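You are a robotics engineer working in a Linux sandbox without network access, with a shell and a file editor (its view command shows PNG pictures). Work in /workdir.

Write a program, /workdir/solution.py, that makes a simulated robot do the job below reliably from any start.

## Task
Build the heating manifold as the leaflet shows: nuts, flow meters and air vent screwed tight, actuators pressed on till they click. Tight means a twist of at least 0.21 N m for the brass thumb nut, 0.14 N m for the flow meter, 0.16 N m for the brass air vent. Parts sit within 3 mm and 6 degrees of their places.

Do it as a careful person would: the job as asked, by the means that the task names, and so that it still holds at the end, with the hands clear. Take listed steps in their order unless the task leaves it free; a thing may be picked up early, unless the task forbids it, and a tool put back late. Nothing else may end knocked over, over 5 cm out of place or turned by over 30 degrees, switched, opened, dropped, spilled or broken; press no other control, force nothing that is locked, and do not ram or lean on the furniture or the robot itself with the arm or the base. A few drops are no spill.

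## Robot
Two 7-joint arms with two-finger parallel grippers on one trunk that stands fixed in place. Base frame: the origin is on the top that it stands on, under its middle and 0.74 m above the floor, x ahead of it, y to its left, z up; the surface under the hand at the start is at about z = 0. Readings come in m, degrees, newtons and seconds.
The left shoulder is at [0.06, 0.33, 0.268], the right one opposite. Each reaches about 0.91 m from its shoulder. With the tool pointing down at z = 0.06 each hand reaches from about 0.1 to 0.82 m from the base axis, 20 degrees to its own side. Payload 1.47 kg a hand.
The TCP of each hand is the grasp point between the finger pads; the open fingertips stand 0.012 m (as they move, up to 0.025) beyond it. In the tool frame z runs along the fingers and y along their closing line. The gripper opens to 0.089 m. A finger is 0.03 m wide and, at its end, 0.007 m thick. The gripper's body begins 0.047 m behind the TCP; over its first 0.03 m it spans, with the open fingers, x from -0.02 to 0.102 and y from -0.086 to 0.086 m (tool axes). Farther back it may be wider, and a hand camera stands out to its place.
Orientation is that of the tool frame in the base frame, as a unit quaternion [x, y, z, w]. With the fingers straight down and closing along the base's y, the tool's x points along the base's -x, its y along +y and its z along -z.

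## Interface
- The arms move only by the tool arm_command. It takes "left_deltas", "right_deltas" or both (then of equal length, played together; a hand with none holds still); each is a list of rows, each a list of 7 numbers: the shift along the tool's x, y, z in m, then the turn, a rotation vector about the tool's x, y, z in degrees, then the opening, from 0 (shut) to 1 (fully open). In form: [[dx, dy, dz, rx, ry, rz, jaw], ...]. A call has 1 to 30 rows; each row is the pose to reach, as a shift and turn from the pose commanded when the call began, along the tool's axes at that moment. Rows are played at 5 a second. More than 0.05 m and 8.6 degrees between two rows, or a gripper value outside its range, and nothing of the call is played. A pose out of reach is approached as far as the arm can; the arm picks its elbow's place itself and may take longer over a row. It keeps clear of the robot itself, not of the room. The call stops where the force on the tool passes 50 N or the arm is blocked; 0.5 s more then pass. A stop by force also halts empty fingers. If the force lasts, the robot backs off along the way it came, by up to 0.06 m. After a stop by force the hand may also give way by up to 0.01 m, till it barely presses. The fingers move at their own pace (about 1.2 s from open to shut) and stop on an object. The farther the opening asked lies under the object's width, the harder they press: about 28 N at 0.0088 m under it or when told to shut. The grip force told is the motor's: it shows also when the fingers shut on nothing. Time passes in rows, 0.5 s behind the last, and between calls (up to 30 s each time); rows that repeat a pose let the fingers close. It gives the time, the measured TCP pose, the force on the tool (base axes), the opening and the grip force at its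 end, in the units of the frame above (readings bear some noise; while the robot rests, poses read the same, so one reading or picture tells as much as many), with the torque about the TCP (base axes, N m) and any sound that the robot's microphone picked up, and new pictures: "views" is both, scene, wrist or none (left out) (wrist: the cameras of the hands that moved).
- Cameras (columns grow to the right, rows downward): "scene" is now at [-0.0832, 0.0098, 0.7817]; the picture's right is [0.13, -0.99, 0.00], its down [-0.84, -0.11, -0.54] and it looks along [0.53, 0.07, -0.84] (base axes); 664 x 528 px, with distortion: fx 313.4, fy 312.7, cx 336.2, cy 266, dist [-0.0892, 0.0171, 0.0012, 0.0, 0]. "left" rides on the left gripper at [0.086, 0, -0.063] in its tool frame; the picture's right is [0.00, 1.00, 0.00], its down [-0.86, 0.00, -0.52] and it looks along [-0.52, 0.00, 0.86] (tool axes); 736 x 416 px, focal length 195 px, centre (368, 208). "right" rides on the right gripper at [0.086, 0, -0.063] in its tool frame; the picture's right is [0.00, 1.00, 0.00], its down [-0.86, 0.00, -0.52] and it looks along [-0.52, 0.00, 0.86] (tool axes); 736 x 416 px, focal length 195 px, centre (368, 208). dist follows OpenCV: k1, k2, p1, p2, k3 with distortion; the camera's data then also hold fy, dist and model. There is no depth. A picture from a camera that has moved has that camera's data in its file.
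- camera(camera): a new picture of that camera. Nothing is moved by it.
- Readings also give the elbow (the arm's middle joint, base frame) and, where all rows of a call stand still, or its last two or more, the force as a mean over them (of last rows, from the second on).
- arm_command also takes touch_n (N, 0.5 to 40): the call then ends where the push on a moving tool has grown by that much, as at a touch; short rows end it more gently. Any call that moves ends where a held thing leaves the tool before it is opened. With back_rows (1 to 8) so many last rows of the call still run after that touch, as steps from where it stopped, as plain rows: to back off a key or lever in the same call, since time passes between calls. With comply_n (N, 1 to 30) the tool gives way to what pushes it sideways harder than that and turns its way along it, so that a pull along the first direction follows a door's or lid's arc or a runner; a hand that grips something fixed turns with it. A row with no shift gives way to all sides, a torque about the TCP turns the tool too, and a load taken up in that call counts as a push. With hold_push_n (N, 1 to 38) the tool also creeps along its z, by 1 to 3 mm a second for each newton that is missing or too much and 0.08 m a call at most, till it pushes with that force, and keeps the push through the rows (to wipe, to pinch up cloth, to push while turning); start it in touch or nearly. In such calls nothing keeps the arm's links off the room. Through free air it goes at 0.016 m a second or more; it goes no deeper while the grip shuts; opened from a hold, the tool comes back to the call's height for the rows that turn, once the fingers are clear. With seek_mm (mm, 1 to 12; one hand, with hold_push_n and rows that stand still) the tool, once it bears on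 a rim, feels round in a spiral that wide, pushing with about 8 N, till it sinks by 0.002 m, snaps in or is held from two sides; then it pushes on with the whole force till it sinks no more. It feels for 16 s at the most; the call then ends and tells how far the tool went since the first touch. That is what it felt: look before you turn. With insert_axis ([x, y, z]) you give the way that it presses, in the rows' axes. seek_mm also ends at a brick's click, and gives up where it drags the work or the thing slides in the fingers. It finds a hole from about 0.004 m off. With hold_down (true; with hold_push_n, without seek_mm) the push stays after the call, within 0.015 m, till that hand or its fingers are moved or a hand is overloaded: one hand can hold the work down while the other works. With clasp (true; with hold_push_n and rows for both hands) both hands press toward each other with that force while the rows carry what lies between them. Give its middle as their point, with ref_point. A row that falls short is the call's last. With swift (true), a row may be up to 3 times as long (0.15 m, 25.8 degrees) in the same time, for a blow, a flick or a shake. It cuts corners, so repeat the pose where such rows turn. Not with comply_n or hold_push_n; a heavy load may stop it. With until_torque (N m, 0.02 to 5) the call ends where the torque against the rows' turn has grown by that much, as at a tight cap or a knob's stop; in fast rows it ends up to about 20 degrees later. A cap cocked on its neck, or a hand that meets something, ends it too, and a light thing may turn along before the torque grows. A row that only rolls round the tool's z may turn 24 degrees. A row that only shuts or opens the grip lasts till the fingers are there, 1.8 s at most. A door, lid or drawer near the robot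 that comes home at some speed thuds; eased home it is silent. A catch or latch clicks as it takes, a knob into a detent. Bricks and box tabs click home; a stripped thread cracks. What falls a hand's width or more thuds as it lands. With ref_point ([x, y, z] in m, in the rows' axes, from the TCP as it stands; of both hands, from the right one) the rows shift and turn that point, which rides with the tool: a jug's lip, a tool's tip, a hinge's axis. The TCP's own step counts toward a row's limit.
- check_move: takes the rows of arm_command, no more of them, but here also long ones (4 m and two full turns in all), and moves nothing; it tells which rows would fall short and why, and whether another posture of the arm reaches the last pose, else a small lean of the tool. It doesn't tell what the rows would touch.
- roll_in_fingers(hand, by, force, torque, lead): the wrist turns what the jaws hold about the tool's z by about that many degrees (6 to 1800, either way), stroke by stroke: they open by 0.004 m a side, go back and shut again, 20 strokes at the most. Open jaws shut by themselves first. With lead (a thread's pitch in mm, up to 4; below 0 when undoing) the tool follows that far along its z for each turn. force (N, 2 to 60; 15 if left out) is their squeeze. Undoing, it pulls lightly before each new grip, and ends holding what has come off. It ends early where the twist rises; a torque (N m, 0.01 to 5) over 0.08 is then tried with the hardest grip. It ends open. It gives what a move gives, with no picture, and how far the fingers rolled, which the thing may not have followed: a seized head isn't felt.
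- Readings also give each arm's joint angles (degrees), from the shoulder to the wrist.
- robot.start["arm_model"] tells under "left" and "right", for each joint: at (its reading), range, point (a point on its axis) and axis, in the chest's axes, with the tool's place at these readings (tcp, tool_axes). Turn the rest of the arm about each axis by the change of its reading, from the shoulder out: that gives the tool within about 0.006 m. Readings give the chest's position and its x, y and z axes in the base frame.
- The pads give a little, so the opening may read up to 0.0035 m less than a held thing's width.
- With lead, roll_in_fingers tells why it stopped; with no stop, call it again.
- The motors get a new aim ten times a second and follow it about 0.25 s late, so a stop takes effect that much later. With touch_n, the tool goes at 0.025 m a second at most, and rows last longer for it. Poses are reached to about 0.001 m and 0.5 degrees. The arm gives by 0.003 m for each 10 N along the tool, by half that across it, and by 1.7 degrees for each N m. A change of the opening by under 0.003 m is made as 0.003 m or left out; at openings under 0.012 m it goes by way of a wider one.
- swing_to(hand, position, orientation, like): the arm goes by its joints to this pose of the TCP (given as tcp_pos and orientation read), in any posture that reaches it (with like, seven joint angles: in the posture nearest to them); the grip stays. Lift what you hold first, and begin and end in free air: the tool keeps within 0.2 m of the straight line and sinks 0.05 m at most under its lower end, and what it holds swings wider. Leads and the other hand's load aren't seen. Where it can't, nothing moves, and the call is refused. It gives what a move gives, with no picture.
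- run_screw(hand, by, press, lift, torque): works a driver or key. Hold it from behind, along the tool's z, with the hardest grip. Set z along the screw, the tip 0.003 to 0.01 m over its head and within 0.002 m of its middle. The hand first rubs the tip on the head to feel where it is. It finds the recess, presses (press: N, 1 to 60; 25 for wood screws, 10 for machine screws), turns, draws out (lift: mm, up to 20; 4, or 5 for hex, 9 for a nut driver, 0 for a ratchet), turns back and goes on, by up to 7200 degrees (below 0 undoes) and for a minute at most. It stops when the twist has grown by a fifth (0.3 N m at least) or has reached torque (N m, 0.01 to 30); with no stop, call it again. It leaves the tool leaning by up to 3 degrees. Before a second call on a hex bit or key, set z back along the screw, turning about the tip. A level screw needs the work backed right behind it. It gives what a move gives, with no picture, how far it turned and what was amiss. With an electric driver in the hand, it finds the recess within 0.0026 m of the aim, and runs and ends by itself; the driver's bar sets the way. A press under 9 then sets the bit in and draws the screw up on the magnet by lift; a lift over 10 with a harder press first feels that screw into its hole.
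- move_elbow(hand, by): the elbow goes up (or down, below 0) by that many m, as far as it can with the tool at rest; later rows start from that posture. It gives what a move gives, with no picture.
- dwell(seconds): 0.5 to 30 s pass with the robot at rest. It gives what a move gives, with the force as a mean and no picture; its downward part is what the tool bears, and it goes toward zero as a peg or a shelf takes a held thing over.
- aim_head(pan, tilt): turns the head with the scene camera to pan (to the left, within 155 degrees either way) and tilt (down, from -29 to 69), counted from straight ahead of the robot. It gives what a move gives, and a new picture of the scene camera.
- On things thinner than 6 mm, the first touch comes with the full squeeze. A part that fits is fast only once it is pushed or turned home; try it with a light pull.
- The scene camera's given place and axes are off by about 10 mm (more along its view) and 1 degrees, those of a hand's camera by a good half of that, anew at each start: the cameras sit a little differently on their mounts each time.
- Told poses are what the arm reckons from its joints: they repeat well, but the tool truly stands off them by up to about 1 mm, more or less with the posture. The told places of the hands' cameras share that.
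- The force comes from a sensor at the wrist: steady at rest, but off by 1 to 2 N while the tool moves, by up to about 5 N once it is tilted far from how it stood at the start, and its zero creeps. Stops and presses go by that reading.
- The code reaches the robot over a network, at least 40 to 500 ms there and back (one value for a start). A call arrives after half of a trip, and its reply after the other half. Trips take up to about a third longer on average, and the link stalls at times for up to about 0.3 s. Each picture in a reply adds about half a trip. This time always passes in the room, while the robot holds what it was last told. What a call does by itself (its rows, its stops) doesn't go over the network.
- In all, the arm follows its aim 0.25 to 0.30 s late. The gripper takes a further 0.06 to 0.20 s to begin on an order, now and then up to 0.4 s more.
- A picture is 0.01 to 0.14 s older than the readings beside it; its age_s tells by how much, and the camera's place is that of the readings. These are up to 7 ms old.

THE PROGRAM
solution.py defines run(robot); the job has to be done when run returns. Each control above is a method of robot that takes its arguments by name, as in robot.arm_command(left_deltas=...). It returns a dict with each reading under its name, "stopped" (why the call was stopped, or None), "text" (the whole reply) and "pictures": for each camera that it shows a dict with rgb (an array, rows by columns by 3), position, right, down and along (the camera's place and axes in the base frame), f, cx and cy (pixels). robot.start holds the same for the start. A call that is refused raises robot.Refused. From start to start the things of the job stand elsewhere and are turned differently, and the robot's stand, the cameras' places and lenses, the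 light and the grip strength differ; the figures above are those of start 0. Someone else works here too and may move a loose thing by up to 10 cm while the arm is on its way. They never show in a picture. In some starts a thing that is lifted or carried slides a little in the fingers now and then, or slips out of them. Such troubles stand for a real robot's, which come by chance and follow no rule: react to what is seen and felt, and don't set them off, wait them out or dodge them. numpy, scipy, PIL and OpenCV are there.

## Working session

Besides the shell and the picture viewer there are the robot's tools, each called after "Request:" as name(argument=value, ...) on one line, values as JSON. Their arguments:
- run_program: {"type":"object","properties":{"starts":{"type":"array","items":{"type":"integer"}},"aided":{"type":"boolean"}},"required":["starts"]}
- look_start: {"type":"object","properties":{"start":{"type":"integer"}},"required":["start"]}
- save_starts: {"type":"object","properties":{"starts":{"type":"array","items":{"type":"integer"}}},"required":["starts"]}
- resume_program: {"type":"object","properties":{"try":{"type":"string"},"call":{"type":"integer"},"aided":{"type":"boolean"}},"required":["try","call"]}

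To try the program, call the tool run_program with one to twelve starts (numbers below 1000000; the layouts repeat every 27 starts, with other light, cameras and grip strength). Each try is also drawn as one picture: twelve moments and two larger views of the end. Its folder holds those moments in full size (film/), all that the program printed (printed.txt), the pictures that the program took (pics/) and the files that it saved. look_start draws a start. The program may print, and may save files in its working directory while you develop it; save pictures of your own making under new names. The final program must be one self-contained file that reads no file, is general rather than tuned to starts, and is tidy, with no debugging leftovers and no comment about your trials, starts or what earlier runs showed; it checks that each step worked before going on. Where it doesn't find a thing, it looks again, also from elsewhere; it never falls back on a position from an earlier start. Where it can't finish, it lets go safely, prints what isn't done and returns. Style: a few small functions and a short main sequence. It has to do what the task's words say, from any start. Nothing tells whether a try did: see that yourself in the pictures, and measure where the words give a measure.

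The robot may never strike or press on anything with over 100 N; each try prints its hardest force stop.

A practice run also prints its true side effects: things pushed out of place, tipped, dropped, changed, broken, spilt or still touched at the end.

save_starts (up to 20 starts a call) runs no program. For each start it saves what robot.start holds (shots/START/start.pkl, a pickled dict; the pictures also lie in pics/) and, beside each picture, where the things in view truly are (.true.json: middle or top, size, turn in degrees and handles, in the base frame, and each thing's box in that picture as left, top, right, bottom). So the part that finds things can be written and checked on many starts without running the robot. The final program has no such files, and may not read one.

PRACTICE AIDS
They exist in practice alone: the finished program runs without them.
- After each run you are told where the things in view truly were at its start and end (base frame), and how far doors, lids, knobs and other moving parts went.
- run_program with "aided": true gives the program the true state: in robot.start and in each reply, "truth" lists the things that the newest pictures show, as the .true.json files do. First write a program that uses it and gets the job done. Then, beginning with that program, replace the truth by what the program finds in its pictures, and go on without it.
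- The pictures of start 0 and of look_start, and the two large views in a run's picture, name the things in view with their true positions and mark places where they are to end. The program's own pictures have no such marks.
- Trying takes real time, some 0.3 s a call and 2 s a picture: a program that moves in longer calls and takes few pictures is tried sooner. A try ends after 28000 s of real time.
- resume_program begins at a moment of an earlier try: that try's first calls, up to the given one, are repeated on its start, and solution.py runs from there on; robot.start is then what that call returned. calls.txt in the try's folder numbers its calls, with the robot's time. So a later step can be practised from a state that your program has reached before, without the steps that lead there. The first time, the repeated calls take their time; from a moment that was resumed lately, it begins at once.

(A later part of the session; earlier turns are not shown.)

View /workdir/runs/037_start402/film.png

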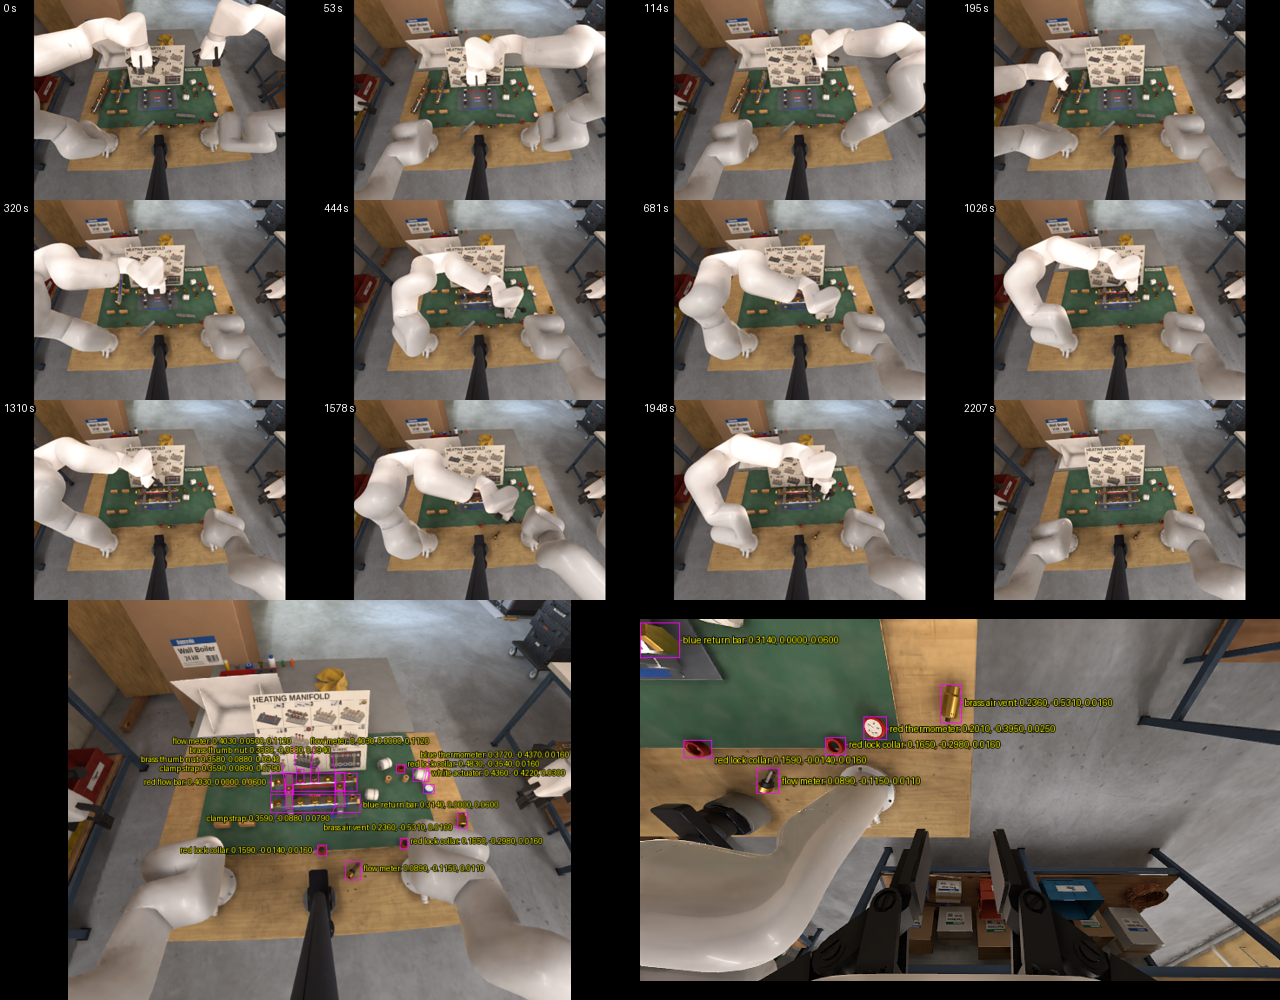

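```bash
cd /workdir && cmp solution.py tmp/solution_037.py && wc -l solution.py dev/p*.py && ls
```

```text
  2154 solution.py
    92 dev/p0_head.py
   288 dev/p1_shapes.py
   532 dev/p2_see.py
   272 dev/p3_arm.py
   395 dev/p4_plan.py
   324 dev/p5_work.py
   292 dev/p6_job.py
  4349 total
dev
dev_ctx10a
dev_ctx11a
dev_ctx12a
dev_ctx12b
dev_ctx13a
dev_ctx13b
dev_ctx14a
dev_ctx15a
dev_ctx15b
dev_ctx3a
dev_ctx4a
dev_ctx5a
dev_ctx5b
dev_ctx6a
dev_ctx7a
dev_ctx8a
dev_ctx9a
pics
runs
shots
solution.py
start0
tmp
```

View /workdir/tmp/a.png

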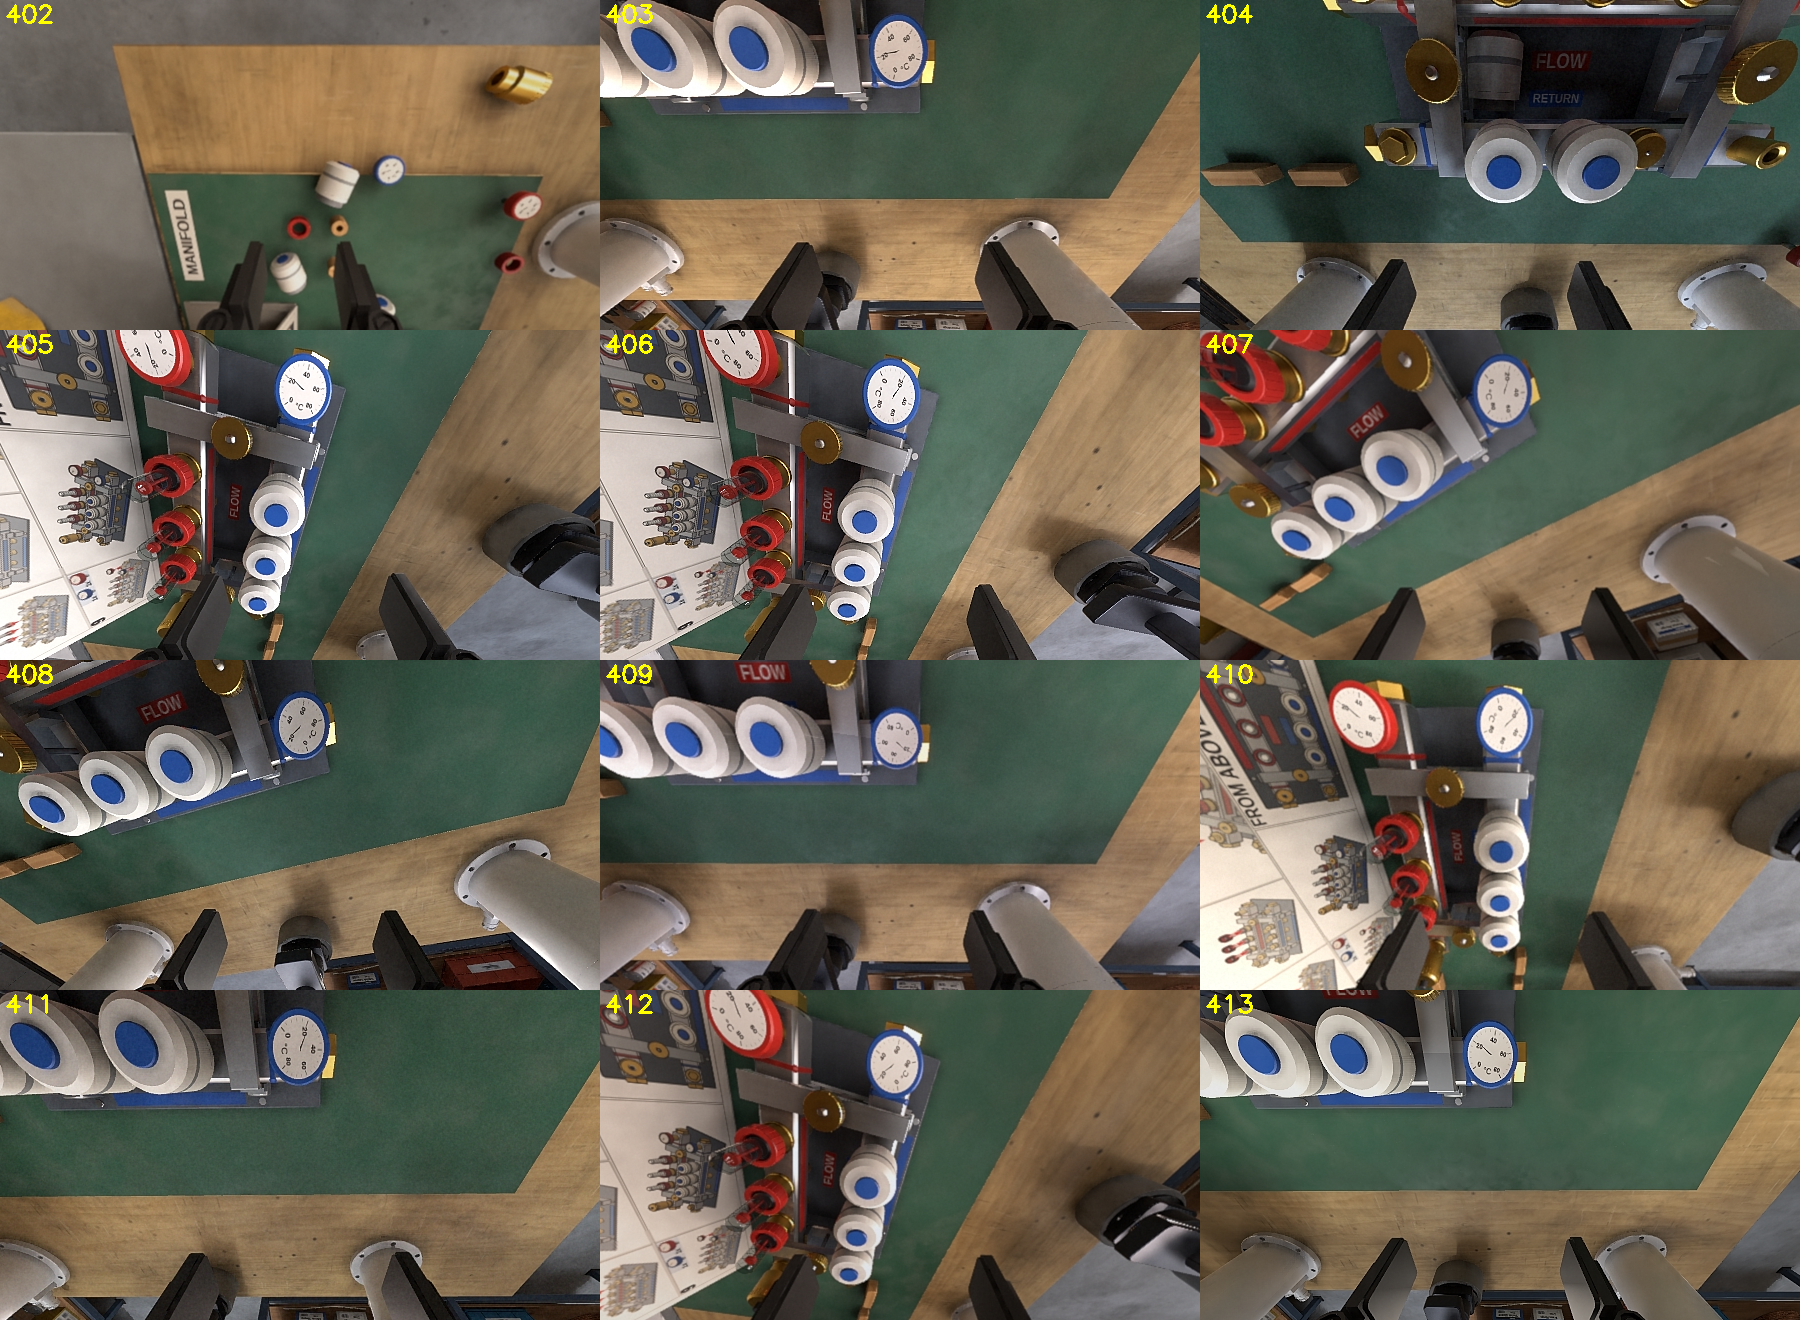

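```bash
cd /workdir && cat dev/p0_head.py dev/p3_arm.py
```

```text
"""Builds the heating manifold of the leaflet with two arms, guided by the hand cameras.

The parts are found by fitting simple shapes to the pictures. Seat by seat, in the leaflet's order, a part is picked (and
passed to the other hand if it lay on its side), felt down onto its seat, inspected, and screwed tight or pressed till it
clicks. A step that does not work out raises Trouble; the robot then empties its hands, looks again and tries anew.
The job itself and the main sequence stand at the end of the file.
"""
import collections
import contextlib
import copy
import functools
import heapq
import itertools

import cv2
import numpy as np
from scipy.spatial import cKDTree
from scipy.spatial.transform import Rotation

MM = 0.001
X, Y, Z = np.eye(3)
FULL_OPEN = 0.0888


class Trouble(Exception):
    """A step did not work out; whoever catches this looks again and tries anew."""


# ---------------------------------------------------------------- poses

def unit(v):
    return v / (np.linalg.norm(v, axis=-1, keepdims=True) + 1e-12)


def spin(axis, degrees):
    return cv2.Rodrigues(unit(np.asarray(axis, float)) * np.radians(degrees))[0]


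def rotvec(R):
    return Rotation.from_matrix(R).as_rotvec()


def angle(a, b):
    return np.degrees(np.arccos(np.clip(unit(a) @ unit(b), -1, 1)))


def turn_onto(a, b):
    """The shortest turn that takes direction a to direction b."""
    axis = np.cross(a, b)
    if np.linalg.norm(axis) < 1e-9:
        axis = np.cross(a, X if abs(unit(a)[0]) < 0.9 else Y)
    return spin(axis, angle(a, b))


class Pose:
    def __init__(self, p=(0, 0, 0), R=np.eye(3)):
        self.p, self.R = np.array(p, float), np.array(R, float)

    def __matmul__(self, other):
        return Pose(self.p + self.R @ other.p, self.R @ other.R)

    def __call__(self, points):
        return np.asarray(points) @ self.R.T + self.p

    def inv(self):
        return Pose(-self.R.T @ self.p, self.R.T)

    def local(self, points):
        return (np.asarray(points) - self.p) @ self.R

    def shifted(self, by):
        return Pose(self.p + by, self.R)

    def nudged(self, step):
        """Shifted by step[:3] and turned by the rotation vector step[3:], both in its own axes."""
        return self @ Pose(step[:3], cv2.Rodrigues(np.array(step[3:], float))[0])

    def back(self, by):
        return self.shifted(-by * self.axis)

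    def step_to(self, other):
        return np.r_[self.local(other.p), rotvec(self.R.T @ other.R)]

    @property
    def axis(self):
        return self.R[:, 2]


def pointing_down(heading, lean=0.0):
    """Tool axes. At heading 0 the camera is on the robot's side; a lean above 0 lowers the camera."""
    return spin(Z, heading) @ spin(Y, -lean).T @ np.diag([-1.0, 1.0, -1.0])


# ---------------------------------------------------------------- arms

MARGINS, WIDE_BERTH = np.array([8, 8, 8, 5.5, 8, 8, 8]), 1.1

# Points of the hand and wrist, each with the distance that the robot keeps it from its post, its columns and its shoulders.
KEEP_OFF = np.array([[0, 27, 15, 73, 99, 0], [0, -27, 15, 73, 99, 0], [0, 45, -23, 80, 109, 0], [0, -45, -23, 80, 109, 0],
                     [89, 0, -70, 56, 85, 135], [0, 0, -130, 94, 121, 190], [0, 0, -180, 94, 121, 196],
                     [0, 0, -250, 75, 100, 175]]) * MM


def clear_of_robot(tool, share=1.0):
    x, y, z = tool(KEEP_OFF[:, :3]).T
    aside = np.hypot(x - 0.06, np.abs(y) - 0.33)
    return (np.c_[np.hypot(x, y), aside, np.hypot(aside, np.maximum(0.268 - z, 0))] > share * KEEP_OFF[:, 3:]).all()


class Kinematics:
    def __init__(self, start, side):
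        model, chest = start["arm_model"][side], np.array(start["chest position"])
        self.zero, self.limits = np.array(model["at"]), np.array(model["range"])
        self.points, self.axes = np.array(model["point"]) + chest, unit(np.array(model["axis"]))
        self.tool = Pose(model["tcp"] + chest, Rotation.from_matrix(np.array(model["tool_axes"]).T).as_matrix())

    def forward(self, joints):
        """The tool's pose, and a point and the axis of each joint."""
        R, t, points, axes = np.eye(3), np.zeros(3), [], []
        for point, axis, by in zip(self.points, self.axes, np.radians(joints - self.zero)):
            points.append(R @ point + t)
            axes.append(R @ axis)
            M = cv2.Rodrigues(axis * by)[0]
            t, R = t + R @ (point - M @ point), R @ M
        return Pose(t, R) @ self.tool, np.array(points), np.array(axes)

    def solve(self, pose, joints):
        """Joint angles near the given ones, elbow up, that reach the pose; None if there are none."""
        for k in range(40):
            tool, points, axes = self.forward(joints)
            error = np.r_[pose.p - tool.p, 0.2 * rotvec(pose.R @ tool.R.T)]
            if k > 8 and np.linalg.norm(error) < 2e-4:
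                return joints
            J = np.vstack([np.cross(axes, tool.p - points).T, 0.2 * axes.T])
            inverse = J.T @ np.linalg.inv(J @ J.T + 1e-4 * np.eye(6))
            upright = -0.5 * np.radians(joints[2]) * np.eye(7)[2] * (k < 8)
            step = inverse @ (error - J @ upright) + upright
            step *= min(1.0, 0.5 / (np.abs(step).max() + 1e-9))
            joints = np.clip(joints + np.degrees(step), self.limits[:, 0] + MARGINS, self.limits[:, 1] - MARGINS)
        return None

    def wrist(self, pose):
        """About where the wrist's middle stands from the shoulder: behind the tool and a little to the robot's side."""
        behind = pose.p - 0.246 * pose.axis - self.points[0]
        across = np.array([-behind[1], behind[0], 0])
        return behind - 0.076 * unit(np.cross(pose.axis, across))

    def within_reach(self, pose):
        wrist = self.wrist(pose)
        return 0.145 < np.linalg.norm(wrist) < 0.63 and wrist[:2] @ (pose.p - self.points[0])[:2] > 0

    def eased(self, pose):
        """The pose, shifted level till the arm is neither cramped nor stretched, and well clear of the robot."""
        x, y, z = self.wrist(pose)
        level = np.clip(np.hypot(x, y), *np.sqrt(np.maximum(np.array([0.19, 0.6]) ** 2 - z * z, 0)))
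        pose = pose.shifted(unit(np.array([x, y, 0])) * (level - np.hypot(x, y)))
        return next((other for other in (pose.shifted(X * by) for by in np.arange(0, 0.12, 0.005))
                     if clear_of_robot(other, WIDE_BERTH)), pose)

    def postures(self, pose):
        """The postures, with the elbow up if may be, that reach the pose."""
        wrist = pose.p - 0.25 * pose.axis - self.points[0]
        swivel = np.degrees(np.arctan2(wrist[1], wrist[0])) * np.sign(self.axes[0, 2])
        found = []
        for roll in (-110.0, 0.0, 110.0):
            joints = self.solve(pose, np.array([swivel, 0, 0, 110, 0, 75, roll]))
            if joints is not None and all(np.abs(joints - other).max() > 20 for other in found):
                found.append(joints)
        return found

    @staticmethod
    def unmirrored(joints):
        """The shoulder has two sets of angles for each posture; this is the one with the upper arm twisted less."""
        swivel, lift, twist = joints[:3]
        return np.r_[swivel % 360 - 180, -lift, twist % 360 - 180, joints[3:]] if abs(twist) > 90 else joints

    @staticmethod
    def plain(joints):
        return abs(joints[2]) < 45 and abs(joints[4]) < 125 and joints[5] > 5


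class Arm:
    def __init__(self, robot, side, clicks):
        """The clicks that are heard while this arm works are added to the given list."""
        self.robot, self.side, self.sign = robot, side, 1 if side == "left" else -1
        self.kinematics = Kinematics(robot.start, side)
        self.mount, self.opening = Pose(), FULL_OPEN
        self.held, self.grasp, self.held_width, self.hanging = None, None, 0.0, Z
        self.clicks, self.failed = clicks, []
        self.home = Pose([0.16, 0.55 * self.sign, 0.3], pointing_down(180))
        self.take_stock()

    def ask(self, control, **arguments):
        try:
            return getattr(self.robot, control)(**arguments)
        except self.robot.Refused as refusal:
            raise Trouble(f"{control} was refused: {refusal}")

    def call(self, control, **arguments):
        """Uses a control and takes in its readings; returns why it stopped, or None."""
        self.reply = self.ask(control, **arguments)
        value = lambda name: np.array(self.reply[f"{self.side}_{name}"], float)
        self.pose = Pose(value("tcp_pos"), Rotation.from_quat(value("orientation")).as_matrix())
        self.joints = Kinematics.unmirrored(value("joint angles"))
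        self.force, self.width = value("ft_force"), float(value("grip_width"))
        self.clicks += [sound for sound in ("snap", "click") if sound in self.reply.get("heard", "")]
        if self.held and self.width < self.held_width - 4 * MM:
            kind, self.aim, self.held_width = self.held.kind, self.pose, self.width
            self.held = self.held if self.width > self.opening + 2.5 * MM else None
            raise Trouble(f"the {kind} slipped")
        return self.reply["stopped"]

    def look(self):
        return Picture(self.ask("camera", camera=self.side)["pictures"][self.side], self.width, self.mount)

    def downward(self):
        """The way in which a part would slide between the pads, in the tool's axes."""
        return unit(-self.pose.R[2] * [1, 0, 1])

    def play(self, poses, **options):
        """Plays the poses as rows; returns why it stopped early, or None."""
        while poses:
            batch, poses = poses[:30], poses[30:]
            steps = [self.aim.step_to(pose) for pose in batch]
            rows = [[*s[:3].tolist(), *np.degrees(s[3:]).tolist(), self.opening / FULL_OPEN] for s in steps]
            stopped = self.call("arm_command", **{f"{self.side}_deltas": rows}, **options)
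            off = batch[-1].step_to(self.pose)
            if stopped or "hold_push_n" in options or np.linalg.norm(off[:3]) > 5 * MM or np.linalg.norm(off[3:]) > 0.06:
                self.aim = self.pose
                return stopped or (None if "hold_push_n" in options else "it fell short")
            self.aim = batch[-1].nudged(0.3 * off)
        return None

    def line(self, goal, step=0.04, start=None):
        start = start or self.aim
        turn = rotvec(start.R.T @ goal.R)
        count = int(max(np.linalg.norm(goal.p - start.p) / step, np.degrees(np.linalg.norm(turn)) / 8)) + 1
        return [Pose(start.p + (goal.p - start.p) * k / count, start.R @ cv2.Rodrigues(turn * k / count)[0])
                for k in range(1, count + 1)]

    def follow(self, path):
        if why := self.play(path + path[-1:]):
            self.failed.append(path[-1])
            raise Trouble(f"the {self.side} arm was held up: {why}")

    def move(self, goal, step=0.03):
        self.follow(self.line(goal, step))

    def rise(self, by):
        """Goes straight up by so much, or as far as it can."""
        self.play(self.line(self.aim.shifted(Z * by), 0.01))

    def feel(self, goal, force, step=0.004):
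        """Goes slowly towards the goal till something pushes back; returns how far short of it that was."""
        self.play(self.line(goal, step) + [goal], touch_n=force)
        return np.linalg.norm(goal.p - self.pose.p)

    def grip(self, opening):
        self.opening = float(np.clip(opening, 0, FULL_OPEN))
        self.play([self.aim])

    def let_go(self, spare=0.012, rise=0.06):
        """Opens the fingers by so much and draws back along them."""
        self.held = None
        self.grip(self.width + spare)
        self.play(self.line(self.aim.back(rise), 0.02))

    def parked(self):
        return np.linalg.norm(self.aim.p - self.home.p) < 0.02

    def take_stock(self):
        """Finds out where the hand stands, and whether it still holds its part."""
        self.call("dwell", seconds=0.5)
        self.aim = self.pose

    def effort(self, pose):
        """A rough cost of working at this pose: far over on the other side, turned a long way, or where it failed before."""
        failures = sum(np.linalg.norm(pose.p - old.p) < 0.03 and (pose.R * old.R).sum() > 2.85 for old in self.failed)
        return 100 * max(0.0, 0.05 - self.sign * pose.p[1]) + 4 * np.linalg.norm(rotvec(self.aim.R.T @ pose.R)) + 60 * failures

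    def strain(self, pose, back=0.0):
        """The cost of working near the end of the wrist's turn, at the pose and so far behind it; None if out of reach."""
        if not (clear_of_robot(pose) and clear_of_robot(pose.back(back))):
            return None
        pairs = [(joints, self.kinematics.solve(pose.back(back), joints))
                 for joints in filter(Kinematics.plain, self.kinematics.postures(pose))]
        return min((1.5 * max(0, abs(near[6]) - 145, abs(far[6]) - 145) for near, far in pairs if far is not None), default=None)

    def followable(self, poses, joints):
        """How many of the poses the arm can follow from these joint angles on, and its angles then."""
        for count, pose in enumerate(poses):
            further = self.kinematics.solve(pose, joints)
            if further is None or not clear_of_robot(pose, WIDE_BERTH if pose.p[2] > 0.1 else 1.0):
                return count, joints
            joints = further
        return len(poses), joints

    def bulk(self):
        """Points of the hand and its load, in the tool's frame."""
        hand = hand_for(Pose(), min(self.width, self.opening), abs(self.width - self.opening))
        return np.vstack([body.corners for body in (hand, self.held) if body])

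    def turning(self, poses, begin, end):
        """A path through the poses' places on which the tool turns as it would if the joints went evenly from begin to end."""
        places, path, bulk = np.array([pose.p for pose in poses]), poses[:1], self.bulk()
        lowest = min((bulk @ pose.R[2]).min() for pose in (poses[0], poses[-1]))
        count = int(max(np.abs(end - begin).max() / 7, len(poses) - 1))
        for share in np.arange(1, count) / count:
            place = [np.interp(share, np.linspace(0, 1, len(places)), column) for column in places.T]
            R = self.kinematics.forward(begin + (end - begin) * share)[0].R
            pose = Pose(place, R).shifted(Z * max(0.0, lowest - (bulk @ R[2]).min()))
            path += self.line(self.kinematics.eased(pose), 0.045, path[-1])
        return path[1:] + self.line(poses[-1], 0.045, path[-1])

    def through(self, *stops):
        return [stops[0]] + [pose for a, b in zip(stops, stops[1:]) if np.linalg.norm(a.p - b.p) > MM
                             for pose in self.line(b, start=a)]

    def route(self, goal):
        """The corners of the way to the goal; a long way or a wide turn is made where the arm has room."""
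        if np.linalg.norm(self.aim.p - goal.p) < 0.15 and np.linalg.norm(rotvec(self.aim.R.T @ goal.R)) < 0.6:
            return [self.aim, self.aim, goal, goal]
        roomy = lambda pose: Pose([max(pose.p[0], 0.3), self.sign * max(self.sign * pose.p[1], -0.15), pose.p[2]], pose.R)
        return [self.aim, roomy(self.aim), roomy(goal), goal]

    def legs(self, goal, height):
        """The way to the goal in three legs (up and out, across, down), and the joint angles at the end of the second."""
        postures = self.kinematics.postures(goal)
        if not postures:
            self.failed.append(goal)
            raise Trouble(f"out of the {self.side} arm's reach")
        joints = min(postures, key=lambda other: (not Kinematics.plain(other), np.abs(other - self.joints).max()))
        up, first, last, over = (pose.shifted(Z * max(0, height - pose.p[2])) for pose in self.route(goal))
        leaving, arriving = self.through(self.aim, up, first), self.through(goal, over, last)
        (out, begin), (back, end) = self.followable(leaving[1:], self.joints), self.followable(arriving[1:], joints)
        crossing = leaving[out:] + self.through(first, last)[1:-1] + arriving[back:][::-1]
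        return leaving[1:out + 1], self.turning(crossing, begin, end), arriving[:back][::-1], end

    def swing(self, goal, height):
        """Works the hand loose where it got stuck and swings it over by its joints; returns the rest of the way to the goal."""
        for way in (Z, self.sign * Y, X):
            self.feel(self.aim.shifted(0.06 * way), 6, 0.01)
            _, across, down, end = self.legs(goal, max(height, 0.15) + 0.06)
            with contextlib.suppress(self.robot.Refused):
                self.robot.swing_to(hand=self.side, position=across[-1].p.tolist(), like=end.tolist(),
                                    orientation=Rotation.from_matrix(across[-1].R).as_quat().tolist())
                self.take_stock()
                return self.line(across[-1]) + down
        raise Trouble(f"the {self.side} arm is stuck")

    def travel(self, goal, height):
        """Rises to the height, crosses over, and comes down."""
        if abs(self.joints[2]) > 50 and abs(self.joints[1]) > 15:
            self.call("move_elbow", hand=self.side, by=0.2)
        out, across, down, _ = self.legs(goal, height)
        first, rest = (out + across + down, []) if len(across) < 8 else (out + across, down)
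        if why := self.play(first + first[-1:]):
            note("STUCK", self.side, self.pose.p / MM, self.joints, "for", goal.p / MM, why)
            self.failed.append(goal)
            if "force" in why:
                raise Trouble(f"the {self.side} arm met something")
            rest = self.swing(goal, height)
        if rest:
            self.follow(rest)
```

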